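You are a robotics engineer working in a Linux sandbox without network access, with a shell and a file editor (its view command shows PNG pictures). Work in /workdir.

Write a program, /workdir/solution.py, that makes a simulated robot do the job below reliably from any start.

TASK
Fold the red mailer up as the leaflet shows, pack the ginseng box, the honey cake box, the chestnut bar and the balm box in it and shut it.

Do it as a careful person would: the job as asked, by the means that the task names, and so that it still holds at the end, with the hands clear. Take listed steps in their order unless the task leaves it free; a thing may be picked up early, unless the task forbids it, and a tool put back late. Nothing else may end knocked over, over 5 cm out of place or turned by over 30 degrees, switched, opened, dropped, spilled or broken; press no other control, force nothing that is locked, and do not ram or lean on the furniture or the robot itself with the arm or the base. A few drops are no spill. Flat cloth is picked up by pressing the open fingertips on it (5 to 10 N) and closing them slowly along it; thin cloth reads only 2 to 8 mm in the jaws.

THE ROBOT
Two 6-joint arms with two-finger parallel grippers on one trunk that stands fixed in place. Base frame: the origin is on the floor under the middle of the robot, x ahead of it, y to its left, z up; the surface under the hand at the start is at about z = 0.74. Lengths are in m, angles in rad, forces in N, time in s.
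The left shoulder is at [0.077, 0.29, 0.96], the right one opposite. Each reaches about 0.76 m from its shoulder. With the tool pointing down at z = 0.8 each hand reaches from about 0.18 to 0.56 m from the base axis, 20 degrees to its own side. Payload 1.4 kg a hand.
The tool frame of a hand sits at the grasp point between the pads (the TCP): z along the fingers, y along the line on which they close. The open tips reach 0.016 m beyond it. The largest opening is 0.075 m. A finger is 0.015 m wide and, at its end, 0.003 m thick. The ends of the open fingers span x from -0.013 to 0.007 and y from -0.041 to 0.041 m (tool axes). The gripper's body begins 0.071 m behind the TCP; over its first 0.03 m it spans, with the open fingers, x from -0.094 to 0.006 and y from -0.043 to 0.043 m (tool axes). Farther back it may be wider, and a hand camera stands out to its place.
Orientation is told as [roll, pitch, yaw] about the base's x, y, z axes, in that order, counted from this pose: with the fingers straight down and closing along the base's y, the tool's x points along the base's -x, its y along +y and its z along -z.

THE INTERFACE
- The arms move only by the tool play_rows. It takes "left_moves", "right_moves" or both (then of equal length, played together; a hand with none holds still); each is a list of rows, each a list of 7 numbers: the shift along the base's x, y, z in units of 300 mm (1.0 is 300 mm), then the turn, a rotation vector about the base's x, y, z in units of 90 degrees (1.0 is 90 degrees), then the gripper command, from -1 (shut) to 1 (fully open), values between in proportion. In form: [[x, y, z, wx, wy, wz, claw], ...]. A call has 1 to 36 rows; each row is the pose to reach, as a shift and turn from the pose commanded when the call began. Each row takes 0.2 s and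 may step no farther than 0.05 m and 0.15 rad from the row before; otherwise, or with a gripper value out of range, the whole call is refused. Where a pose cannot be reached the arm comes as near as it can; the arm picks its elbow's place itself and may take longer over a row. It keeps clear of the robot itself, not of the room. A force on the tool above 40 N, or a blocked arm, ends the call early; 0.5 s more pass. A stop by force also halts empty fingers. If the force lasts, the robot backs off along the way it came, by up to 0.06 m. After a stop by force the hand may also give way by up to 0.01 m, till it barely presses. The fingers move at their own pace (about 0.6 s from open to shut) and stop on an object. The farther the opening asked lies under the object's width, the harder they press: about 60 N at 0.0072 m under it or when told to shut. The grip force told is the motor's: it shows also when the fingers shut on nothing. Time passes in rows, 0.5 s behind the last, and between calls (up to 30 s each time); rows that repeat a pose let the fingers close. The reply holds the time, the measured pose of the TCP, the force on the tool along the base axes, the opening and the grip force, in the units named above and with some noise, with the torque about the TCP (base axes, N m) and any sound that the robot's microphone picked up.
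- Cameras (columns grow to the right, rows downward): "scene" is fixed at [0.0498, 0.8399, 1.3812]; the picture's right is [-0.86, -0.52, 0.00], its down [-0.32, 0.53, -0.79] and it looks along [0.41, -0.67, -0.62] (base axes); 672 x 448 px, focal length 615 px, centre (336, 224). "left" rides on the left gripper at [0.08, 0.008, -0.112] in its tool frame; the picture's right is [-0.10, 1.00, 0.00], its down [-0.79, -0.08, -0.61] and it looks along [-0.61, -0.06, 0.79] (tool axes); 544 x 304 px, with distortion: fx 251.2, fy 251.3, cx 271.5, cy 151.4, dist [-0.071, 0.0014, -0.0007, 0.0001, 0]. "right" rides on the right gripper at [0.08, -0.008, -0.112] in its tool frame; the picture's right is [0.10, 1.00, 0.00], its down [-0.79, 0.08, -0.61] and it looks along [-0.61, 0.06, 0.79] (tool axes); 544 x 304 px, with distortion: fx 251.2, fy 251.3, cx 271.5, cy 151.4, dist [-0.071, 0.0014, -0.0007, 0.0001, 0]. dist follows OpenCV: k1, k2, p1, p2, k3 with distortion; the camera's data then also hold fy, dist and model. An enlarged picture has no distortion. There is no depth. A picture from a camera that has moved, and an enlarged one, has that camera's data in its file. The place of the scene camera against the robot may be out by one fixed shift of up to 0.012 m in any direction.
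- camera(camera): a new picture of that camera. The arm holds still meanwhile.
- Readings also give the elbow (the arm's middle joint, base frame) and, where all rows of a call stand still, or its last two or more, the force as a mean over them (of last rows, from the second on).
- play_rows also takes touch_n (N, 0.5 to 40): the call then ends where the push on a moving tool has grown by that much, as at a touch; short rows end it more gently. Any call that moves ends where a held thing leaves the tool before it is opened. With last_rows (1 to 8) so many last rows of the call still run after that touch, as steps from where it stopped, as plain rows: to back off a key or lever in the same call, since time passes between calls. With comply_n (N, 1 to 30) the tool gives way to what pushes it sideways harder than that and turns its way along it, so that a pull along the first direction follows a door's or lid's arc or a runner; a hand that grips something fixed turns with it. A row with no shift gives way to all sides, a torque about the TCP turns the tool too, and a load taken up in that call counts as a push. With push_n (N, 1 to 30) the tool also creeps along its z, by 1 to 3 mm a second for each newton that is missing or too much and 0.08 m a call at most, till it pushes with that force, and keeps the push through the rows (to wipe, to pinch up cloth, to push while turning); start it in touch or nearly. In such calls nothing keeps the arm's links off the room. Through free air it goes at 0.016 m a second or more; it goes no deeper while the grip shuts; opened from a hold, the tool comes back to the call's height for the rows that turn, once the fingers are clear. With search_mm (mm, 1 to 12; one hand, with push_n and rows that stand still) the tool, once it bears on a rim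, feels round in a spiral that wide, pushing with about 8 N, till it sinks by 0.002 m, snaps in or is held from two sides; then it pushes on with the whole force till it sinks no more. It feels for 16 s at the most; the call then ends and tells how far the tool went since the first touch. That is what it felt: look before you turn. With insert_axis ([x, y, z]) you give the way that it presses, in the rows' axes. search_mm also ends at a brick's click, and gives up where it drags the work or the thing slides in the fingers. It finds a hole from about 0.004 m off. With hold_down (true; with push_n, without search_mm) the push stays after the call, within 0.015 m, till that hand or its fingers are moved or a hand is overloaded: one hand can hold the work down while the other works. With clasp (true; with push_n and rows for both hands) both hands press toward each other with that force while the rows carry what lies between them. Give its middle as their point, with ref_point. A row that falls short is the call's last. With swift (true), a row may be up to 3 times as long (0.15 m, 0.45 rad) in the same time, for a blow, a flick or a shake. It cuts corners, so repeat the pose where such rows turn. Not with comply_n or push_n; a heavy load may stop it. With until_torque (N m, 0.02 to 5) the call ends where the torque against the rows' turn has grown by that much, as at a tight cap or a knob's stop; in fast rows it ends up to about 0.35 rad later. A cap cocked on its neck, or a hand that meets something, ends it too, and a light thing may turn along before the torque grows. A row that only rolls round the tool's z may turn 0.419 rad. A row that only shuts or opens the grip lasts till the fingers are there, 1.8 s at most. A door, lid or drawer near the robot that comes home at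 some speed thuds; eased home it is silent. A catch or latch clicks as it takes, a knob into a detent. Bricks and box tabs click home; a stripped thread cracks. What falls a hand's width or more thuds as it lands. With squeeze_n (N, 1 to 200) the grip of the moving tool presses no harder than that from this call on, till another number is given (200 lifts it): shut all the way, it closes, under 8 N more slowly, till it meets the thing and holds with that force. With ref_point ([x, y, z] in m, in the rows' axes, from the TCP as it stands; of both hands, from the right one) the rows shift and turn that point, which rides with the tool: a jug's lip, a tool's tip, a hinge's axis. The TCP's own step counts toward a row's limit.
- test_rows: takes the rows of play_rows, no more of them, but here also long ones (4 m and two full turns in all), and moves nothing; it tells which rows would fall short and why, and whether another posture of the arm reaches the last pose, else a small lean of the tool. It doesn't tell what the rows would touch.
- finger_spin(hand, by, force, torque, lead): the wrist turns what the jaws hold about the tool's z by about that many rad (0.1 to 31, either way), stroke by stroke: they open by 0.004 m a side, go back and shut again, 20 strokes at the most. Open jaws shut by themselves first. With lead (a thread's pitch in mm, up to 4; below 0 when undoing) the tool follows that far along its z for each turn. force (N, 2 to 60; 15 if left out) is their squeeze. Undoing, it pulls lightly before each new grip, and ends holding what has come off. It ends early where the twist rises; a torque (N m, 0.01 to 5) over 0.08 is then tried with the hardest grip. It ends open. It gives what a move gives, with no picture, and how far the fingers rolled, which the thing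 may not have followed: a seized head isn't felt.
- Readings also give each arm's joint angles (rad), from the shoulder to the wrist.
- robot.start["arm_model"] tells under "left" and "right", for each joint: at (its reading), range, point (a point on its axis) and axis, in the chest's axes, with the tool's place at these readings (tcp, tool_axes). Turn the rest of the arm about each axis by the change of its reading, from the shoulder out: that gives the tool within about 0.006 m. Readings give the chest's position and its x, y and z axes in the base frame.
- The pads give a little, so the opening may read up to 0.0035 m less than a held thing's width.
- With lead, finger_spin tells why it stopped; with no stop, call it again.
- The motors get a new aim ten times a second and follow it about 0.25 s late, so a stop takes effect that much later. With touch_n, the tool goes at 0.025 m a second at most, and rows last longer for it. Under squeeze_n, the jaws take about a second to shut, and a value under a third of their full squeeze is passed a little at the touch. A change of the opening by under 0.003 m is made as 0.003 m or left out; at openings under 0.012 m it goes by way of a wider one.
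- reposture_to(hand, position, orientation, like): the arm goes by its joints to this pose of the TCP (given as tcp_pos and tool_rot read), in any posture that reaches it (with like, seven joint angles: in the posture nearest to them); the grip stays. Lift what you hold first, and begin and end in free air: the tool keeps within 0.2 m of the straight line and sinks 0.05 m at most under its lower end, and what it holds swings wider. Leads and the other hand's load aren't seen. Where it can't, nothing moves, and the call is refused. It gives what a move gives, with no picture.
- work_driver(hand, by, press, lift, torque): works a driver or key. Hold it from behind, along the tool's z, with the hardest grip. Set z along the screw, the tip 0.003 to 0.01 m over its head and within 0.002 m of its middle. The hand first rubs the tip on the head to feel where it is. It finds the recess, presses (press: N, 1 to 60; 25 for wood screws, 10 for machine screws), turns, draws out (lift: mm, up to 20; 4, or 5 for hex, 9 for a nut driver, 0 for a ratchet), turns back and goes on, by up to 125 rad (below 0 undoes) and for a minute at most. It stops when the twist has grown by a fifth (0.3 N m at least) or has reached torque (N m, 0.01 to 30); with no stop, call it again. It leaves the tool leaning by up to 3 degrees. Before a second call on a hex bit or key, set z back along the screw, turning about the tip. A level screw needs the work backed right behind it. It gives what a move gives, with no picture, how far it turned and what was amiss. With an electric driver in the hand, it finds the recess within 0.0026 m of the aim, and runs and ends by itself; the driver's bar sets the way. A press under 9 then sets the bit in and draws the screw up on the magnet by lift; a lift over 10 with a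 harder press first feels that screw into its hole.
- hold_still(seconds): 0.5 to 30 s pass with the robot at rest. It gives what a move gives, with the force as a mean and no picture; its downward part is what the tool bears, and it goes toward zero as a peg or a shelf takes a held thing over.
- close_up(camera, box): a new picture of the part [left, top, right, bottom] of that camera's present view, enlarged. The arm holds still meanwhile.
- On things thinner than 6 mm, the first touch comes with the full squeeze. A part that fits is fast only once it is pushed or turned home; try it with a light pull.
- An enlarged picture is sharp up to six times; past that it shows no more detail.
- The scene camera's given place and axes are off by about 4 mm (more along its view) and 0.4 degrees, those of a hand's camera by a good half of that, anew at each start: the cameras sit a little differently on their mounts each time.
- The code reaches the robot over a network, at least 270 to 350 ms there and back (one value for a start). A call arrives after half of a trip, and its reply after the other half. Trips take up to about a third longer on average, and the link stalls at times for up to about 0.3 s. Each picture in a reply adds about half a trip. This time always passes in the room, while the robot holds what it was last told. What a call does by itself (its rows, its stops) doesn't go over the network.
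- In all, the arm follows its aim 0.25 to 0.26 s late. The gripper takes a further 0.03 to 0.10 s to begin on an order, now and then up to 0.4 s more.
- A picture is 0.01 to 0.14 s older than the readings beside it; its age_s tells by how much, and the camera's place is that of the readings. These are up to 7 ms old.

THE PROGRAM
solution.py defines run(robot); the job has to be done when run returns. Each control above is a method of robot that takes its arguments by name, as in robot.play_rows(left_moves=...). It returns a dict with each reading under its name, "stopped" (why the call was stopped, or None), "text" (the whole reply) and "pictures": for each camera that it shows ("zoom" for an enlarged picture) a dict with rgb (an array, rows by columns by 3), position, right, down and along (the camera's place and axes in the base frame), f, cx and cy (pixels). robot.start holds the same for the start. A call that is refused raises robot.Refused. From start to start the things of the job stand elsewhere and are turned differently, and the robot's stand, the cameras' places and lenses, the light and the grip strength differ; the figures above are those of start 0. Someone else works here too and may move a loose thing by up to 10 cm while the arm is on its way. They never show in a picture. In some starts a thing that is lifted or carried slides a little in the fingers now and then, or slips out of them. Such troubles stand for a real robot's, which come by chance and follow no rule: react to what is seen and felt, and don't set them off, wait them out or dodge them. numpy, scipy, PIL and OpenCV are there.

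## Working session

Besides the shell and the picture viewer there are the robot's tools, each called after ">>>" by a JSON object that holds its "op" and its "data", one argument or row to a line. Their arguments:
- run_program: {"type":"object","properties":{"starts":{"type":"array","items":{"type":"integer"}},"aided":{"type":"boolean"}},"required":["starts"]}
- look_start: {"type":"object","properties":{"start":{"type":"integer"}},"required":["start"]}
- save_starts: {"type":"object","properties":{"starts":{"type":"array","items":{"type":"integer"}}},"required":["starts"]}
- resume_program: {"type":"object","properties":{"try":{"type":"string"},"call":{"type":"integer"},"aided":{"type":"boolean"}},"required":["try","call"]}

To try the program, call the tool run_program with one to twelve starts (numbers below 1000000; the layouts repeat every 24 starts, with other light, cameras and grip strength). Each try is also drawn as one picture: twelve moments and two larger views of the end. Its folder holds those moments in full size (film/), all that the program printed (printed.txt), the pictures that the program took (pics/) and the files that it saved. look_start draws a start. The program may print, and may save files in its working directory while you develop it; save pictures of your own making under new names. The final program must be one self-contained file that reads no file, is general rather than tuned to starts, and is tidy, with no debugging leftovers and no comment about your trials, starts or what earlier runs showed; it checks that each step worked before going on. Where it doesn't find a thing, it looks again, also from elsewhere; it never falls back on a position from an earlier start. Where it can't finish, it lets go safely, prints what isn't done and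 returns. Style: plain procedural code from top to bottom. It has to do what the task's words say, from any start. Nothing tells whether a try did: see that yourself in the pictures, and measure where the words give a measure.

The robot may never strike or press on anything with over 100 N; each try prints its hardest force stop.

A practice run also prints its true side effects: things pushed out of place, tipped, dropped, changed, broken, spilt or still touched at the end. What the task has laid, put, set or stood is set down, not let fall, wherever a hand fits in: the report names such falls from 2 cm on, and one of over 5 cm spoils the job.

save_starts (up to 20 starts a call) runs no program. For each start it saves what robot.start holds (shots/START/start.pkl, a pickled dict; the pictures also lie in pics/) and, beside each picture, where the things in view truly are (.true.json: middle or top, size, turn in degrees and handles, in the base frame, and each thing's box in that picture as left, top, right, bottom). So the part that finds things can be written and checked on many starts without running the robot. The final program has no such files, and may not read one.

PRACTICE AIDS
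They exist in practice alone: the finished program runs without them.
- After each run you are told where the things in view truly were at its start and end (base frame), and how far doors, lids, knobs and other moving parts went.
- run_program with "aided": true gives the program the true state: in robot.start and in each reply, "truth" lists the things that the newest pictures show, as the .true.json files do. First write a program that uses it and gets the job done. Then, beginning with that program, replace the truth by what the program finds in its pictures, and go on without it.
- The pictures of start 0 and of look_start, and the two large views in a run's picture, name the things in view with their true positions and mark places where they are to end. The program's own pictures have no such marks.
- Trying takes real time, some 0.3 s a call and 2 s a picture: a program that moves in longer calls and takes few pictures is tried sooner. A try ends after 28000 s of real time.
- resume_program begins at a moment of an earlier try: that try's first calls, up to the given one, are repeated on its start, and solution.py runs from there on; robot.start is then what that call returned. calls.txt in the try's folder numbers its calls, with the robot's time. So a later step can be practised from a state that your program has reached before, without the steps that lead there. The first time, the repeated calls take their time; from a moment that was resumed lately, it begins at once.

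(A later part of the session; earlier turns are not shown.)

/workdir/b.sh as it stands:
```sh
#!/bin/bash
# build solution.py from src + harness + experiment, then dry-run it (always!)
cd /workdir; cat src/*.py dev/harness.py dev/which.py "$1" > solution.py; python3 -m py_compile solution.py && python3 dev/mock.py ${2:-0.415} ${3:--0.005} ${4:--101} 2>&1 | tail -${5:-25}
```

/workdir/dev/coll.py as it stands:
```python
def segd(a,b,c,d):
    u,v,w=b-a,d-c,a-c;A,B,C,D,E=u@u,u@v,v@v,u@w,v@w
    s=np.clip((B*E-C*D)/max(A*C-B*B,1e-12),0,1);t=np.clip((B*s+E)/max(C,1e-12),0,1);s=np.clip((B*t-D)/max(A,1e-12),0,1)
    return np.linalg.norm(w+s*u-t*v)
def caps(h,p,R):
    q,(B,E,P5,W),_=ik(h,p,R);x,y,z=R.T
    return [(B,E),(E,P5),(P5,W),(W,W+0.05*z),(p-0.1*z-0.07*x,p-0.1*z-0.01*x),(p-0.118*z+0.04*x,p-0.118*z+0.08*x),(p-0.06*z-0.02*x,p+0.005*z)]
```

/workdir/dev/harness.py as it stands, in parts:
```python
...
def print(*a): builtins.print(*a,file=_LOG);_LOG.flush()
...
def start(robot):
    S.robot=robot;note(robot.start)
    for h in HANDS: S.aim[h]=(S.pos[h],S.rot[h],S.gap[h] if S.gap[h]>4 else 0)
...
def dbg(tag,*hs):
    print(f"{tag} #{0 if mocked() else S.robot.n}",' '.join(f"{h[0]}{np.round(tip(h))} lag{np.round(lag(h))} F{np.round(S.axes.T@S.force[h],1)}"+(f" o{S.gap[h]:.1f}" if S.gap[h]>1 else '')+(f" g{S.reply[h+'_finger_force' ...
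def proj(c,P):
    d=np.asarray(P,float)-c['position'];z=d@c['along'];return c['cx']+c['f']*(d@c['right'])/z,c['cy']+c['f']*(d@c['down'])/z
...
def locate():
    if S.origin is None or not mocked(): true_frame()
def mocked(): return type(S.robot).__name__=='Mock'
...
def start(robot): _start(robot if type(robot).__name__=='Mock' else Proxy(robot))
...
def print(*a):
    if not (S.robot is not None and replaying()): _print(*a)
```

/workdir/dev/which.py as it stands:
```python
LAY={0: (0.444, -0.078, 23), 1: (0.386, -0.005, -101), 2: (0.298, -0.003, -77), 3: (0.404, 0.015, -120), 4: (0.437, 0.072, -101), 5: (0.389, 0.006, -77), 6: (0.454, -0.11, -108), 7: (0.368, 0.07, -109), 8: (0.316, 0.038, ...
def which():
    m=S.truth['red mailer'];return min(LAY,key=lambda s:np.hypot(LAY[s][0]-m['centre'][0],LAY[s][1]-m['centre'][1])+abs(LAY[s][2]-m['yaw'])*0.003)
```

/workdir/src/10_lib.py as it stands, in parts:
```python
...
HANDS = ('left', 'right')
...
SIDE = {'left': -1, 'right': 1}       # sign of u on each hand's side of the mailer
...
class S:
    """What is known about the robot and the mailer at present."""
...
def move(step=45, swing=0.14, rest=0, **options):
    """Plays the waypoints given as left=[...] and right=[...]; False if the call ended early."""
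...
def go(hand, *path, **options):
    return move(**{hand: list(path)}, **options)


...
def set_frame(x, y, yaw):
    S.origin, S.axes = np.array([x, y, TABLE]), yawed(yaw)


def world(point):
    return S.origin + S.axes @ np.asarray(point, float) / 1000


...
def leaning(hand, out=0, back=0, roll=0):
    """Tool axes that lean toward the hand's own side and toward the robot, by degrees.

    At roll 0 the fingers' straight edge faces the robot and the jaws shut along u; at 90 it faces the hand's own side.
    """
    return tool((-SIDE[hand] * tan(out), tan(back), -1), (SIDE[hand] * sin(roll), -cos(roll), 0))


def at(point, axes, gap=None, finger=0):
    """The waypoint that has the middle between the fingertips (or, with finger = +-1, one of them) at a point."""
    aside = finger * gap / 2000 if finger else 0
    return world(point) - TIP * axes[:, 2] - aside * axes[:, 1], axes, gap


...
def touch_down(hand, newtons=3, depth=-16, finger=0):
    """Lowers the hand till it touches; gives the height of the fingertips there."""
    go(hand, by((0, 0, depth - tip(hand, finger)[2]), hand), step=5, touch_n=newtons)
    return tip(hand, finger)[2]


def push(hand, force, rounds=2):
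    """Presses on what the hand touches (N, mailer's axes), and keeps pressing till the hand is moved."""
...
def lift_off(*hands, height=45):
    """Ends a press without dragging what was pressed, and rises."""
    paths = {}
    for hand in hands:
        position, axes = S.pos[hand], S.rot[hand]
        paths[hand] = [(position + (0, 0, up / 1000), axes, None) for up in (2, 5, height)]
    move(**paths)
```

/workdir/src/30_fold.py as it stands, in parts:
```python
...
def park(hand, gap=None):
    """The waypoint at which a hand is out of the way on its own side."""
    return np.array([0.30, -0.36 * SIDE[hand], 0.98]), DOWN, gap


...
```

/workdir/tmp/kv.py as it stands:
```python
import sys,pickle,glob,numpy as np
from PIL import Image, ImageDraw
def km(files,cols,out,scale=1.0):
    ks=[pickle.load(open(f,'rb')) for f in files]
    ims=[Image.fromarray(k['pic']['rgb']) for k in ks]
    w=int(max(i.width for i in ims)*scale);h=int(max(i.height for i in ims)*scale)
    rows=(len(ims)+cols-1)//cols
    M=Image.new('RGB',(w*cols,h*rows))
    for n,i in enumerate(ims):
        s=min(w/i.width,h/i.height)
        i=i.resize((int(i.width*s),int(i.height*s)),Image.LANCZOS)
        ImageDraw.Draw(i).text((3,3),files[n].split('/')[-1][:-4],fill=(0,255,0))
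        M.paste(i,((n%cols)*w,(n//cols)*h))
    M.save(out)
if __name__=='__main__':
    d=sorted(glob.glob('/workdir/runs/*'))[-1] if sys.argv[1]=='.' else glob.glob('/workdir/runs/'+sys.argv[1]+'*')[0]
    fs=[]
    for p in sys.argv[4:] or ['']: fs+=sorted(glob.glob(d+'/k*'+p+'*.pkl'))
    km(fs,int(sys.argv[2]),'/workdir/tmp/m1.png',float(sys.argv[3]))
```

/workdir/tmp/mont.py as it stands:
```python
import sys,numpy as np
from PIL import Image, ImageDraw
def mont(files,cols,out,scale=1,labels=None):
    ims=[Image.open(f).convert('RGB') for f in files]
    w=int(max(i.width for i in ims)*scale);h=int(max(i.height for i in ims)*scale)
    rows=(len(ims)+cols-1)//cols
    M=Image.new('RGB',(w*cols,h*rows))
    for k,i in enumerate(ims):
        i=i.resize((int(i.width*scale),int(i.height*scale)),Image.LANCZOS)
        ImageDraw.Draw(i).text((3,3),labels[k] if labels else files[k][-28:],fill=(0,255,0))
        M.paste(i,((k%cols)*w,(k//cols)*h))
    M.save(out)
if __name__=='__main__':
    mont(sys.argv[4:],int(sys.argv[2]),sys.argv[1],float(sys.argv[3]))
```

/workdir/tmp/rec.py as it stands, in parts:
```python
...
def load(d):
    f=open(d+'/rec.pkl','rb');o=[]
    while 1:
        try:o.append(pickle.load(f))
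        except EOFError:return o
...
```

View /workdir/runs/043_start9/film.png

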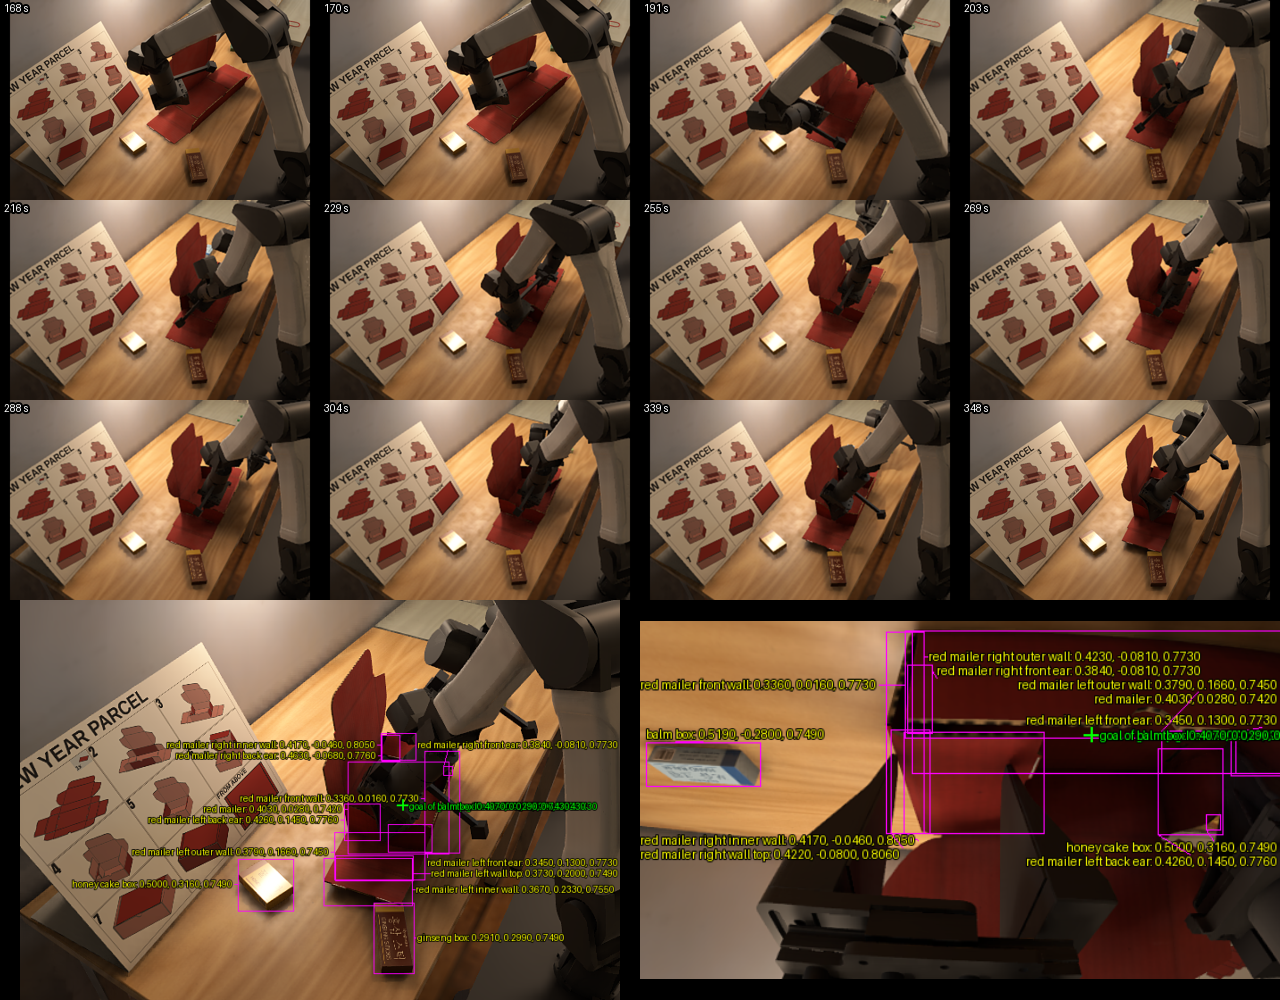

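```bash
cd /workdir
cat dev/kin.py dev/mock.py; python3 - <<'E'
import pickle
s=pickle.load(open('/workdir/shots/9/start.pkl','rb'))
print(s.keys());print(s['arm_model']);print({k:(v if k!='rgb' else v.shape) for k,v in s['pictures']['left'].items()})
E
```

```text
LIM=np.array([[-2.58,3.01],[-1.535,2.059],[0.035,3.054],[-1.535,1.535],[0.035,3.106],[-2.059,2.059]])
def ik(h,p,R):
    """joint angles, joint points, spare reach"""
    s=1. if h=='left' else -1.
    W=np.asarray(p)-0.1663*R[:,2]-0.0439*R[:,0]
    B=np.array([0.06,0.3*s,0.96]);d=W-B
    az=np.arctan2(d[1],d[0]);e=np.array([np.cos(az),np.sin(az),0]);n=np.array([-e[1],e[0],0])
    z=R[:,2];a5=np.arctan2(z@e,z[2])
    if a5<-np.pi/2+0.6: a5+=2*np.pi
    d5=np.sin(a5)*e+np.cos(a5)*np.array([0,0,1.])
    side=np.arcsin(np.clip(z@n,-1,1))
    P5=W-0.074*d5;r=(P5-B)@e-0.02;zz=P5[2]-B[2];L=np.hypot(r,zz)
    l1,l2=0.264,0.2522
    b=np.arccos(np.clip((L*L-l1*l1-l2*l2)/(2*l1*l2),-1,1))
    q2=np.arctan2(r,zz)-np.arctan2(l2*np.sin(b),l1+l2*np.cos(b))
    q4=b+0.2404;q5=a5-q2-q4
    a6=np.cross(d5,n);y0=np.cross(a6,z)
    roll=np.arctan2(-R[:,0]@y0,-R[:,0]@a6)
    q=np.array([-s*az,q2,q4,q5,np.pi/2+s*side,s*roll])
    E=B+e*(0.02+l1*np.sin(q2))+np.array([0,0,l1*np.cos(q2)])
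    return q,(B+0.02*e,E,P5,W),l1+l2-L
def margin(h,p,R):
    q,_,sp=ik(h,p,R)
    return min((q-LIM[:,0]).min(),(LIM[:,1]-q).min(),sp*10)
"""dry run: python3 dev/mock.py x y yaw  -> reach margins / arm gaps of solution.py per dbg tag"""
import sys,os,numpy as np
os.chdir('/workdir/tmp')
G={};exec(open('/workdir/solution.py').read(),G);K={'np':np};exec(open('/workdir/dev/kin.py').read(),K);exec(open('/workdir/dev/coll.py').read(),K)
from scipy.spatial.transform import Rotation as Rot
DOWN=np.diag([-1.,1,-1])
class Mock:
    mock=1
    class Refused(Exception): pass
    def __init__(s,x,y,yaw):
        s.p={'left':np.array([.31,.2,.97]),'right':np.array([.34,-.2,.95])};s.R={h:DOWN for h in s.p};s.o={h:.075 for h in s.p};s.t=0;s.m=(x,y,yaw);s.w={};s.start=s.rep()
    def rep(s,stop=None):
        r={'t':round(s.t),'stopped':stop,'text':'','truth':[dict(name='red mailer',centre=[*s.m[:2],.741],yaw=s.m[2],tilt=0)]}
        for h in s.p: r.update({h+'_tcp_pos':s.p[h],h+'_tool_rot':Rot.from_matrix(s.R[h]@DOWN.T).as_euler('xyz'),h+'_ft_force':np.zeros(3),h+'_opening':s.o[h],h+'_torque':np.zeros(3)})
        return r
    def rec(s,k,v,info=''):
        if k not in s.w or v<s.w[k][0]: s.w[k]=(v,info)
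    def check(s):
        C={}
        for h in s.p:
            q,_,sp=K['ik'](h,s.p[h],s.R[h]);L=K['LIM'];m=np.minimum(q-L[:,0],L[:,1]-q)
            s.rec(h[0]+'J',np.degrees(m.min()),f'j{m.argmin()+1}');s.rec(h[0]+'reach',sp*1e3);C[h]=K['caps'](h,s.p[h],s.R[h])
            for i,r in ((2,.066),(3,.044),(4,.04),(5,.018)):
                for P in C[h][i]: s.rec('slab',(np.hypot(max(P[0]-.161,0),max(P[2]-.876,0))-r)*1e3,h[0]+str(i))
        r=[.06,.075,.072,.046,.04,.018,.012]
        for i in range(7):
            for j in range(7): s.rec('arms',(K["segd"](*C["left"][i],*C["right"][j])-r[i]-r[j]+(.03 if max(i,j)<2 else 0))*1e3,f'{i}{j}')
    def play_rows(s,touch_n=None,**k):
        b={h:(s.p[h],s.R[h]) for h in s.p};hs=[h for h in s.p if h+'_moves' in k];s.t+=.85
        for i in range(len(k[hs[0]+'_moves'])):
            s.t+=.2
            for h in hs:
                w=np.array(k[h+'_moves'][i]);s.p[h]=b[h][0]+w[:3]*.3;s.R[h]=Rot.from_rotvec(w[3:6]*np.pi/2).as_matrix()@b[h][1];s.o[h]=(w[6]+1)*.0375
            s.check()
            if touch_n and any((s.p[h]+.016*s.R[h][:,2])[2]<.743 for h in hs): return s.rep('changed by as much')
        return s.rep()
    def hold_still(s,seconds): s.t+=seconds;return s.rep()
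def dbg(tag,*h):
    R=G['S'].robot;lim=dict(lJ=4,rJ=4,lreach=6,rreach=6,slab=4,arms=8)
    bad=' '.join(f'{k}={v:.0f}{"("+i+")" if i else ""}' for k,(v,i) in R.w.items() if v<lim[k] or 'all' in sys.argv)
    if bad: print(f'  {tag}: {bad}')
    R.w={}
G['dbg']=dbg;G['print']=lambda *a:None
poses=[(.40,-.04,-105),(.37,-.08,-105),(.42,0,-105)] if len(sys.argv)<4 else [tuple(map(float,sys.argv[1:4]))]
for m in poses:
    print(m);G['S'].origin=None;R=Mock(*m);G['run'](R);dbg('end');print('  time',round(R.t))
dict_keys(['stopped', 'text', 't', 'left_tcp_pos', 'left_tool_rot', 'left_ft_force', 'left_torque', 'left_opening', 'left_finger_force', 'left_joint angles', 'left_elbow', 'right_tcp_pos', 'right_tool_rot', 'right_ft_force', 'right_torque', 'right_opening', 'right_finger_force', 'right_joint angles', 'right_elbow', 'chest position', 'chest axes', 'pictures', 'arm_model'])
{'left': {'at': [0.36128, 0.35186, 0.0, 1.52123, 1.26554, 1.57289, 0.35849], 'range': [[-2.58309, 3.01942], [-1.53589, 2.05949], [0.0, 0.0], [0.03491, 3.05433], [-1.53589, 1.53589], [0.03491, 3.10669], [-2.05949, 2.05949]], 'point': [[0.06, 0.3, -0.0409], [0.0787, 0.2929, 0.0], [0.0787, 0.2929, 0.0], [0.1638, 0.2607, 0.2478], [0.3993, 0.1717, 0.2322], [0.4365, 0.1577, 0.1583], [0.3997, 0.1717, 0.1229]], 'axis': [[0.0, 0.0, -1.0], [0.3535, 0.9354, 0.0], [0.0, 0.0, 0.0], [0.3535, 0.9354, 0.0], [0.3535, 0.9354, 0.0], [0.9354, -0.3535, 0.0029], [-0.0035, -0.0009, 1.0]], 'slides': [False, False, False, False, False, False, False], 'tcp': [0.3561, 0.172, -0.0083], 'tool_axes': [[-1.0, 0.0028, -0.0035], [0.0028, 1.0, 0.0009], [0.0035, 0.0009, -1.0]]}, 'right': {'at': [0.47403, 0.15621, 0.0, 1.64113, 1.3453, 1.56783, 0.47141], 'range': [[-2.58309, 3.01942], [-1.53589, 2.05949], [0.0, 0.0], [0.03491, 3.05433],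 [-1.53589, 1.53589], [0.03491, 3.10669], [-2.05949, 2.05949]], 'point': [[0.06, -0.3, -0.0409], [0.0778, -0.2908, 0.0], [0.0778, -0.2908, 0.0], [0.1143, -0.2721, 0.2608], [0.3387, -0.1569, 0.2642], [0.3738, -0.139, 0.1901], [0.3386, -0.1569, 0.1549]], 'axis': [[0.0, 0.0, 1.0], [-0.4565, 0.8897, 0.0], [0.0, 0.0, 0.0], [-0.4565, 0.8897, 0.0], [-0.4565, 0.8897, 0.0], [-0.8897, -0.4565, 0.0011], [-0.0024, 0.0022, -1.0]], 'slides': [False, False, False, False, False, False, False], 'tcp': [0.2943, -0.1568, 0.024], 'tool_axes': [[-1.0, -0.0026, 0.0024], [-0.0026, 1.0, 0.0022], [-0.0024, 0.0022, -1.0]]}}
{'position': array([0.2765, 0.1799, 1.0633]), 'right': array([0.0993, 0.9951, 0.0014]), 'down': array([ 0.7844, -0.0792,  0.6153]), 'along': array([ 0.6124, -0.0599, -0.7883]), 'f': 251.2, 'cx': 271.5, 'cy': 151.4, 'fy': 251.3, 'dist': array([-0.071 ,  0.0014, -0.0007,  0.0001,  0.    ]), 'model': 'radial', 'age_s': 0.036, 'rgb': (304, 544, 3)}
```

```bash
cd /workdir && cat > dev/c1.py <<'E'
def shot(tag,cam,box=None):
    if mocked(): return
    r=S.robot.camera(camera=cam) if box is None else S.robot.close_up(camera=cam,box=box)
    S.n+=1;pickle.dump(dict(tag=tag,pic=r['pictures'][cam if box is None else 'zoom'],r={k:v for k,v in S.reply.items() if k!='pictures'},r2={k:v for k,v in r.items() if k!='pictures'}),open(f'k{S.n:03d}_{tag}.pkl','wb'))
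def run(robot):
    start(robot);locate()
    move(**{h:[park(h,75)] for h in HANDS})
    shot('scene','scene')
    if not mocked():
        pic=robot.start['pictures']['scene']
        for P,w in (((0,60,0),.75),((-130,0,0),.33),((130,0,0),.33),((0,210,0),.4)):
            P=world(P);u,v=proj(pic,P);s=w*pic['f']/np.linalg.norm(P-pic['position'])
            shot('zoom','scene',[int(x) for x in(max(0,u-s/2),max(0,v-s/3),min(672,u+s/2),min(448,v+s/3))])
    set_frame(.38,0,-92)
    P=[(60,-40,170,0,0,0),(100,-15,70,0,25,0),(60,-68,80,21,0,90),(50,-100,60,0,0,90),(50,-120,60,0,24,90),(140,-60,70,22,8,-70),(70,-30,70,25,-8,-70),
       (200,-40,70,48,10,0),(150,60,80,60,-6,20),(110,20,70,58,30,24),(70,40,70,40,30,92),(80,40,150,50,0,0),(30,-20,190,0,-10,0),(100,-15,70,0,25,0),(-20,-20,110,0,15,0)]
    for h in HANDS:
        for i,(u,v,z,o,b,r) in enumerate(P):
            go(h,at((SIDE[h]*u,v,z),leaning(h,o,b,r),75),rest=2);dbg(f'{h[0]}{i}');shot(f'{h[0]}{i}',h)
        locate()
        go(h,at((SIDE[h]*60,-45,16),leaning(h,0,20,0),0),rest=2);shot(h[0]+'free',h);touch_down(h);dbg('touch',h);shot(h[0]+'touch',h)
        push(h,(0,0,-22));dbg('push',h);shot(h[0]+'push',h);lift_off(h);set_frame(.38,0,-92)
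        go(h,park(h,75))
E
./b.sh dev/c1.py
```

```text
(0.415, -0.005, -101.0)
  l12: lJ=-9(j4)
  r12: rJ=-7(j4)
  time 104
```

```bash
cd /workdir && sed -i 's/(30,-20,190,0,-10,0)/(30,-40,150,0,0,0)/' dev/c1.py && ./b.sh dev/c1.py
```

```text
(0.415, -0.005, -101.0)
  time 103
```

>>> {"op": "run_program", "data": {
  "starts": [9,13,14,18],
  "aided": true
}}

```text
start 9: the program ran to its end; ended at 121 s after 82 calls; force stops 0; side effects: none; picture: runs/044_start9/film.png
truly, at the start (base frame, m): red mailer middle [0.415, -0.005, 0.741], turned -101.0 degrees; ginseng box middle [0.297, 0.29, 0.749], turned 129.0 degrees; red mailer inside top [0.419, -0.006, 0.743], turned -101.0 degrees; honey cake box middle [0.5, 0.316, 0.749], turned 163.0 degrees; chestnut bar middle [0.397, -0.38, 0.748], turned -159.0 degrees; balm box middle [0.519, -0.28, 0.749], turned -86.0 degrees; red mailer left front ear middle [0.345, 0.145, 0.741], turned to -0.0 degrees (shut 90.0, open 0.0); red mailer left wall top middle [0.448, 0.166, 0.741], turned to 0.0 degrees (shut 90.0, open 0.0); red mailer left outer wall middle [0.441, 0.132, 0.741], turned to 0.0 degrees (shut 90.0, open 0.0); red mailer left inner wall middle [0.454, 0.2, 0.741], turned to 0.0 degrees (shut 90.0, open 0.0); red mailer right front ear middle [0.295, -0.12, 0.741], turned to -0.0 degrees (shut 90.0, open 0.0); red mailer right wall top middle [0.382, -0.177, 0.741], turned to 0.0 degrees (shut 90.0, open 0.0); red mailer right outer wall middle [0.389, -0.143, 0.741], turned to 0.0 degrees (shut 90.0, open 0.0); red mailer right inner wall middle [0.376, -0.211, 0.741], turned to 0.0 degrees (shut 90.0, open 0.0); red mailer front wall middle [0.319, 0.013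, 0.741], turned to 0.0 degrees (shut 90.0, open 0.0); red mailer left back ear middle [0.535, 0.109, 0.741], turned to 0.0 degrees (shut 90.0, open 0.0)
truly, at the end (base frame, m): red mailer middle [0.415, -0.005, 0.742], turned -101.0 degrees; ginseng box middle [0.297, 0.29, 0.749], turned 129.0 degrees; red mailer inside top [0.419, -0.006, 0.743], turned -101.0 degrees; honey cake box middle [0.5, 0.316, 0.749], turned 163.0 degrees; chestnut bar middle [0.397, -0.38, 0.748], turned -159.0 degrees; balm box middle [0.519, -0.28, 0.749], turned -86.0 degrees; red mailer right inner wall middle [0.376, -0.211, 0.742], turned to -0.0 degrees (shut 90.0, open 0.0); red mailer right wall top middle [0.382, -0.177, 0.742], turned to -0.0 degrees (shut 90.0, open 0.0); red mailer left front ear middle [0.345, 0.145, 0.742], turned to 0.0 degrees (shut 90.0, open 0.0); red mailer left inner wall middle [0.454, 0.2, 0.742], turned to -0.0 degrees (shut 90.0, open 0.0); red mailer right outer wall middle [0.389, -0.143, 0.742], turned to 0.0 degrees (shut 90.0, open 0.0); red mailer left wall top middle [0.448, 0.166, 0.742], turned to -0.0 degrees (shut 90.0, open 0.0); red mailer right front ear middle [0.295, -0.12, 0.742], turned to 0.0 degrees (shut 90.0, open 0.0); red mailer left outer wall middle [0.441, 0.132, 0.742], turned to 0.0 degrees (shut 90.0, open 0.0); red mailer right back ear middle [0.485, -0.156, 0.742], turned to 0.0 degrees (shut 90.0, open 0.0); green lead middle [0.397, -0.675, 0.743]
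truly, parts that move: red mailer left front ear turns from 90 (shut) to 0 (open) degrees: -0 at the start, -0 to -0 on the way, 0 at the end; red mailer left wall top turns from 90 (shut) to 0 (open) degrees: 0 at the start, 0 to 0 on the way, -0 at the end; red mailer left outer wall turns from 90 (shut) to 0 (open) degrees: 0 at the start, 0 to 0 on the way, 0 at the end; red mailer left inner wall turns from 90 (shut) to 0 (open) degrees: 0 at the start, 0 to 0 on the way, -0 at the end; red mailer right front ear turns from 90 (shut) to 0 (open) degrees: -0 at the start, -0 to -0 on the way, 0 at the end; red mailer right wall top turns from 90 (shut) to 0 (open) degrees: 0 at the start, 0 to 0 on the way, -0 at the end; red mailer right outer wall turns from 90 (shut) to 0 (open) degrees: 0 at the start, 0 to 0 on the way, 0 at the end; red mailer right inner wall turns from 90 (shut) to 0 (open) degrees: 0 at the start, 0 to 0 on the way, -0 at the end

start 13: the program ran to its end; ended at 124 s after 82 calls; force stops 0; side effects: none; picture: runs/044_start13/film.png
truly, at the start (base frame, m): red mailer middle [0.409, -0.024, 0.741], turned -96.0 degrees; ginseng box middle [0.357, 0.38, 0.749], turned 17.0 degrees; red mailer inside top [0.412, -0.024, 0.743], turned -96.0 degrees; honey cake box middle [0.482, 0.359, 0.749], turned -44.0 degrees; chestnut bar middle [0.397, -0.418, 0.748], turned -82.0 degrees; balm box middle [0.484, -0.366, 0.749], turned -136.0 degrees; red mailer left front ear middle [0.326, 0.12, 0.741], turned to -0.0 degrees (shut 90.0, open 0.0); red mailer left outer wall middle [0.423, 0.115, 0.741], turned to 0.0 degrees (shut 90.0, open 0.0); red mailer front wall middle [0.311, -0.014, 0.741], turned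 to 0.0 degrees (shut 90.0, open 0.0); red mailer left wall top middle [0.426, 0.15, 0.741], turned to 0.0 degrees (shut 90.0, open 0.0); red mailer right front ear middle [0.299, -0.148, 0.741], turned to -0.0 degrees (shut 90.0, open 0.0); red mailer left inner wall middle [0.43, 0.184, 0.741], turned to 0.0 degrees (shut 90.0, open 0.0); red mailer right outer wall middle [0.394, -0.163, 0.741], turned to 0.0 degrees (shut 90.0, open 0.0); red mailer right wall top middle [0.391, -0.198, 0.741], turned to 0.0 degrees (shut 90.0, open 0.0); red mailer right inner wall middle [0.387, -0.232, 0.741], turned to 0.0 degrees (shut 90.0, open 0.0); red mailer left back ear middle [0.518, 0.1, 0.741], turned to 0.0 degrees (shut 90.0, open 0.0)
truly, at the end (base frame, m): red mailer middle [0.409, -0.024, 0.742], turned -96.0 degrees; ginseng box middle [0.357, 0.38, 0.749], turned 17.0 degrees; red mailer inside top [0.413, -0.024, 0.743], turned -96.0 degrees; honey cake box middle [0.482, 0.359, 0.749], turned -44.0 degrees; chestnut bar middle [0.397, -0.418, 0.748], turned -82.0 degrees; balm box middle [0.484, -0.366, 0.749], turned -136.0 degrees; red mailer right inner wall middle [0.387, -0.232, 0.742], turned to -0.0 degrees (shut 90.0, open 0.0); red mailer right wall top middle [0.391, -0.198, 0.742], turned to -0.0 degrees (shut 90.0, open 0.0); red mailer right front ear middle [0.299, -0.148, 0.742], turned to 0.0 degrees (shut 90.0, open 0.0); red mailer right outer wall middle [0.394, -0.163, 0.742], turned to 0.0 degrees (shut 90.0, open 0.0); red mailer left inner wall middle [0.43, 0.184, 0.742], turned to -0.0 degrees (shut 90.0, open 0.0); red mailer left front ear middle [0.326, 0.12, 0.742], turned to 0.0 degrees (shut 90.0, open 0.0); red mailer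 left wall top middle [0.426, 0.15, 0.742], turned to -0.0 degrees (shut 90.0, open 0.0); red mailer right back ear middle [0.491, -0.168, 0.742], turned to 0.0 degrees (shut 90.0, open 0.0); green lead middle [0.397, -0.625, 0.743]; red mailer left outer wall middle [0.423, 0.115, 0.742], turned to 0.0 degrees (shut 90.0, open 0.0)
truly, parts that move: red mailer left front ear turns from 90 (shut) to 0 (open) degrees: -0 at the start, -0 to -0 on the way, 0 at the end; red mailer left outer wall turns from 90 (shut) to 0 (open) degrees: 0 at the start, 0 to 0 on the way, 0 at the end; red mailer front wall turns from 90 (shut) to 0 (open) degrees: 0 at the start, 0 to 0 on the way, 0 at the end; red mailer left wall top turns from 90 (shut) to 0 (open) degrees: 0 at the start, 0 to 0 on the way, -0 at the end; red mailer right front ear turns from 90 (shut) to 0 (open) degrees: -0 at the start, -0 to -0 on the way, 0 at the end; red mailer left inner wall turns from 90 (shut) to 0 (open) degrees: 0 at the start, 0 to 0 on the way, -0 at the end; red mailer right outer wall turns from 90 (shut) to 0 (open) degrees: 0 at the start, 0 to 0 on the way, 0 at the end; red mailer right wall top turns from 90 (shut) to 0 (open) degrees: 0 at the start, 0 to 0 on the way, -0 at the end

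start 14: the program ran to its end; ended at 121 s after 82 calls; force stops 0; side effects: none; picture: runs/044_start14/film.png
truly, at the start (base frame, m): red mailer middle [0.371, -0.005, 0.741], turned -87.0 degrees; ginseng box middle [0.35, 0.323, 0.749], turned 115.0 degrees; red mailer inside top [0.374, -0.004, 0.743], turned -87.0 degrees; honey cake box middle [0.474, 0.348, 0.749], turned -3.0 degrees; chestnut bar middle [0.419, -0.356, 0.748], turned -17.0 degrees; balm box middle [0.591, -0.282, 0.749], turned -93.0 degrees; red mailer right front ear middle [0.281, -0.144, 0.741], turned to -0.0 degrees (shut 90.0, open 0.0); red mailer left front ear middle [0.267, 0.125, 0.741], turned to -0.0 degrees (shut 90.0, open 0.0); red mailer left outer wall middle [0.363, 0.135, 0.741], turned to 0.0 degrees (shut 90.0, open 0.0); red mailer right outer wall middle [0.378, -0.144, 0.741], turned to 0.0 degrees (shut 90.0, open 0.0); red mailer left wall top middle [0.361, 0.17, 0.741], turned to 0.0 degrees (shut 90.0, open 0.0); red mailer right wall top middle [0.38, -0.179, 0.741], turned to 0.0 degrees (shut 90.0, open 0.0); red mailer left inner wall middle [0.359, 0.204, 0.741], turned to 0.0 degrees (shut 90.0, open 0.0); red mailer right inner wall middle [0.382, -0.214, 0.741], turned to 0.0 degrees (shut 90.0, open 0.0); red mailer front wall middle [0.273, -0.01, 0.741], turned to 0.0 degrees (shut 90.0, open 0.0); red mailer left back ear middle [0.46, 0.135, 0.741], turned to 0.0 degrees (shut 90.0, open 0.0)
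truly, at the end (base frame, m): red mailer middle [0.37, -0.005, 0.742], turned -87.0 degrees; ginseng box middle [0.35, 0.323, 0.749], turned 115.0 degrees; red mailer inside top [0.374, -0.004, 0.743], turned -87.0 degrees; honey cake box middle [0.474, 0.348, 0.749], turned -3.0 degrees; chestnut bar middle [0.419, -0.356, 0.748], turned -17.0 degrees; balm box middle [0.591, -0.282, 0.749], turned -93.0 degrees; red mailer left inner wall middle [0.359, 0.204, 0.742], turned to -0.0 degrees (shut 90.0, open 0.0); red mailer right inner wall middle [0.382, -0.214, 0.742], turned to -0.0 degrees (shut 90.0, open 0.0); red mailer right wall top middle [0.38, -0.179, 0.742], turned to -0.0 degrees (shut 90.0, open 0.0); red mailer left wall top middle [0.361, 0.17, 0.742], turned to -0.0 degrees (shut 90.0, open 0.0); red mailer right front ear middle [0.281, -0.144, 0.742], turned to 0.0 degrees (shut 90.0, open 0.0); red mailer right outer wall middle [0.378, -0.144, 0.742], turned to 0.0 degrees (shut 90.0, open 0.0); red mailer left outer wall middle [0.363, 0.135, 0.742], turned to 0.0 degrees (shut 90.0, open 0.0); red mailer left front ear middle [0.267, 0.125, 0.742], turned to 0.0 degrees (shut 90.0, open 0.0); red mailer left back ear middle [0.46, 0.135, 0.742], turned to 0.0 degrees (shut 90.0, open 0.0); red mailer right back ear middle [0.474, -0.134, 0.742], turned to 0.0 degrees (shut 90.0, open 0.0)
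truly, parts that move: red mailer right front ear turns from 90 (shut) to 0 (open) degrees: -0 at the start, -0 to -0 on the way, 0 at the end; red mailer left front ear turns from 90 (shut) to 0 (open) degrees: -0 at the start, -0 to -0 on the way, 0 at the end; red mailer left outer wall turns from 90 (shut) to 0 (open) degrees: 0 at the start, 0 to 0 on the way, 0 at the end; red mailer right outer wall turns from 90 (shut) to 0 (open) degrees: 0 at the start, 0 to 0 on the way, 0 at the end; red mailer left wall top turns from 90 (shut) to 0 (open) degrees: 0 at the start, 0 to 0 on the way, -0 at the end; red mailer right wall top turns from 90 (shut) to 0 (open) degrees: 0 at the start, 0 to 0 on the way, -0 at the end; red mailer left inner wall turns from 90 (shut) to 0 (open) degrees: 0 at the start, 0 to 0 on the way, -0 at the end; red mailer right inner wall turns from 90 (shut) to 0 (open) degrees: 0 at the start, 0 to 0 on the way, -0 at the end

start 18: the program ran to its end; ended at 120 s after 84 calls; force stops 0; side effects: none; picture: runs/044_start18/film.png
truly, at the start (base frame, m): red mailer middle [0.317, -0.143, 0.741], turned -85.0 degrees; ginseng box middle [0.324, 0.3, 0.749], turned 167.0 degrees; red mailer inside top [0.321, -0.142, 0.743], turned -85.0 degrees; honey cake box middle [0.441, 0.139, 0.749], turned 179.0 degrees; chestnut bar middle [0.555, -0.375, 0.748], turned -54.0 degrees; balm box middle [0.381, -0.444, 0.749], turned 13.0 degrees; red mailer right outer wall middle [0.329, -0.282, 0.741], turned to 0.0 degrees (shut 90.0, open 0.0); red mailer right front ear middle [0.232, -0.285, 0.741], turned to -0.0 degrees (shut 90.0, open 0.0); red mailer right wall top middle [0.331, -0.317, 0.741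], turned to 0.0 degrees (shut 90.0, open 0.0); red mailer right inner wall middle [0.334, -0.351, 0.741], turned to 0.0 degrees (shut 90.0, open 0.0); red mailer right back ear middle [0.425, -0.269, 0.741], turned to 0.0 degrees (shut 90.0, open 0.0); red mailer front wall middle [0.22, -0.151, 0.741], turned to 0.0 degrees (shut 90.0, open 0.0); red mailer back wall middle [0.415, -0.135, 0.741], turned to -0.0 degrees (shut 90.0, open 0.0); red mailer right lid wing middle [0.522, -0.247, 0.741], turned to 0.0 degrees (shut 90.0, open 0.0); red mailer left front ear middle [0.209, -0.016, 0.741], turned to -0.0 degrees (shut 90.0, open 0.0); red mailer lid middle [0.511, -0.127, 0.741], turned to -0.0 degrees (shut 90.0, open 0.0)
truly, at the end (base frame, m): red mailer middle [0.317, -0.143, 0.741], turned -85.0 degrees; ginseng box middle [0.324, 0.3, 0.749], turned 167.0 degrees; red mailer inside top [0.321, -0.142, 0.743], turned -85.0 degrees; honey cake box middle [0.441, 0.139, 0.749], turned 179.0 degrees; chestnut bar middle [0.555, -0.375, 0.748], turned -54.0 degrees; balm box middle [0.381, -0.444, 0.749], turned 13.0 degrees; red mailer right inner wall middle [0.334, -0.351, 0.741], turned to 0.0 degrees (shut 90.0, open 0.0); red mailer right wall top middle [0.331, -0.317, 0.741], turned to 0.0 degrees (shut 90.0, open 0.0); red mailer right outer wall middle [0.329, -0.282, 0.741], turned to 0.0 degrees (shut 90.0, open 0.0); red mailer right front ear middle [0.232, -0.285, 0.741], turned to -0.0 degrees (shut 90.0, open 0.0); red mailer right back ear middle [0.425, -0.269, 0.741], turned to 0.0 degrees (shut 90.0, open 0.0); red mailer front wall middle [0.22, -0.151, 0.741], turned to 0.0 degrees (shut 90.0, open 0.0); red mailer right lid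 wing middle [0.522, -0.247, 0.741], turned to 0.0 degrees (shut 90.0, open 0.0); red mailer back wall middle [0.415, -0.135, 0.741], turned to -0.0 degrees (shut 90.0, open 0.0); mailer leaflet middle [0.629, 0.285, 0.873], turned -87.0 degrees; red mailer left inner wall middle [0.3, 0.066, 0.741], turned to 0.0 degrees (shut 90.0, open 0.0)
truly, parts that move: red mailer right outer wall turns from 90 (shut) to 0 (open) degrees: 0 at the start, 0 to 0 on the way, 0 at the end; red mailer right front ear turns from 90 (shut) to 0 (open) degrees: -0 at the start, -0 to -0 on the way, -0 at the end; red mailer right wall top turns from 90 (shut) to 0 (open) degrees: 0 at the start, 0 to 0 on the way, 0 at the end; red mailer right inner wall turns from 90 (shut) to 0 (open) degrees: 0 at the start, 0 to 0 on the way, 0 at the end; red mailer right back ear turns from 90 (shut) to 0 (open) degrees: 0 at the start, 0 to 0 on the way, 0 at the end; red mailer front wall turns from 90 (shut) to 0 (open) degrees: 0 at the start, 0 to 0 on the way, 0 at the end; red mailer back wall turns from 90 (shut) to 0 (open) degrees: -0 at the start, -0 to -0 on the way, -0 at the end; red mailer right lid wing turns from 90 (shut) to 0 (open) degrees: 0 at the start, 0 to 0 on the way, 0 at the end
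```

```bash
cd /workdir && python3 tmp/kv.py 044_start13 5 0.5 _r && cp tmp/m1.png tmp/m2.png && python3 tmp/kv.py 044_start18 2 0.95 zoom
```

```text
(no output)
```

View /workdir/tmp/m2.png

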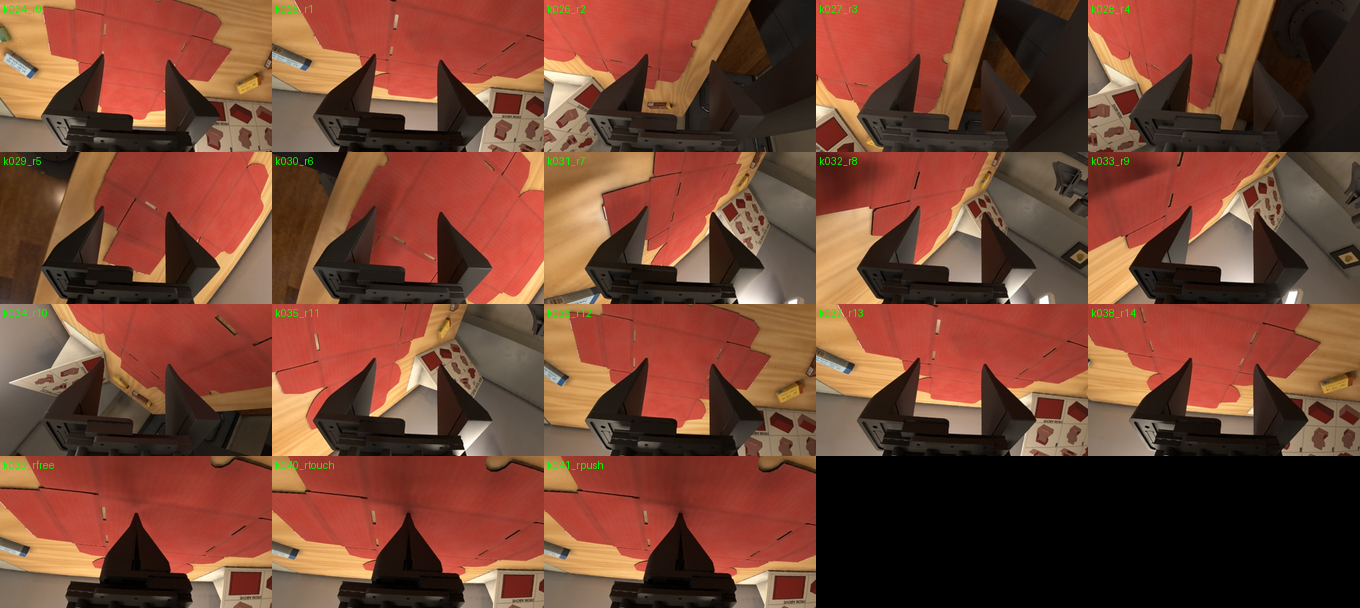

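View /workdir/tmp/m1.png

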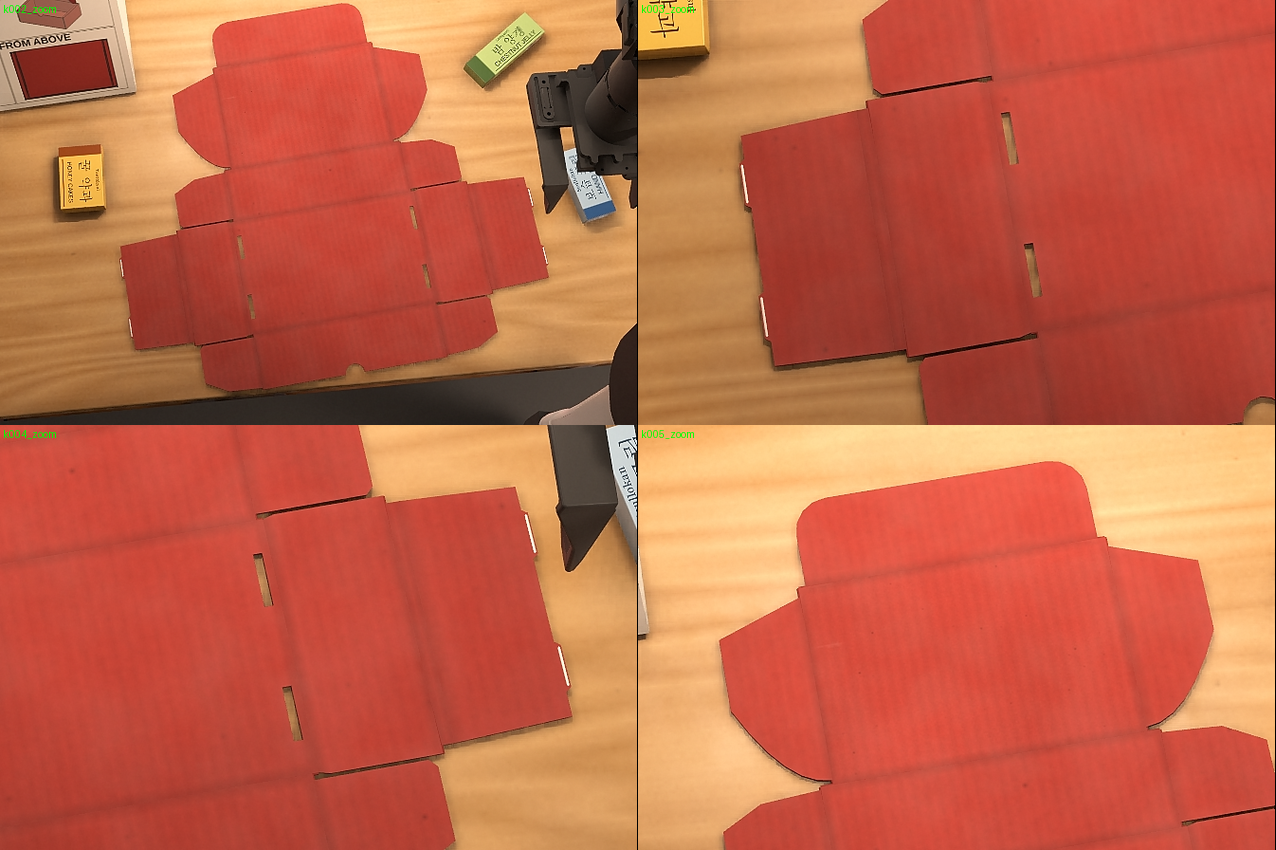

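```bash
cd /workdir && python3 tmp/mont.py tmp/m1.png 6 0.36 $(for i in $(seq 0 23); do echo shots/$i/pics/000_scene.png; done); sed -n 1,200p dev/base.py | grep -n -A14 "def proj"
```

```text
61:def proj(c,P):
62-    P=np.asarray(P,float);d=P-c['position'];x=d@c['right'];y=d@c['down'];z=d@c['along'];x=x/z;y=y/z
63-    if 'dist' in c:
64-        k1,k2,p1,p2,k3=c['dist'];r2=x*x+y*y;g=1+k1*r2+k2*r2*r2+k3*r2**3
65-        x,y=x*g+2*p1*x*y+p2*(r2+2*x*x),y*g+p1*(r2+2*y*y)+2*p2*x*y
66-    return np.stack([c['cx']+c['f']*x,c['cy']+c.get('fy',c['f'])*y],-1)
67-S.n=0
68-def keep(tag,pic):
69-    S.n+=1
70-    pickle.dump(dict(tag=tag,pic=pic,p=dict(S.p),R=dict(S.R),o=dict(S.o),truth=dict(S.truth),q={h:S.r.get(h+'_joint angles') for h in HANDS}),open(f'k{S.n:03d}_{tag}.pkl','wb'))
71-    return pic
72-def cam(name,tag=''):
73-    r=S.robot.camera(camera=name)
74-    for t in r.get('truth',[]): S.truth[t['name']]=t
75-    return keep(tag+name,r['pictures'][name])
```

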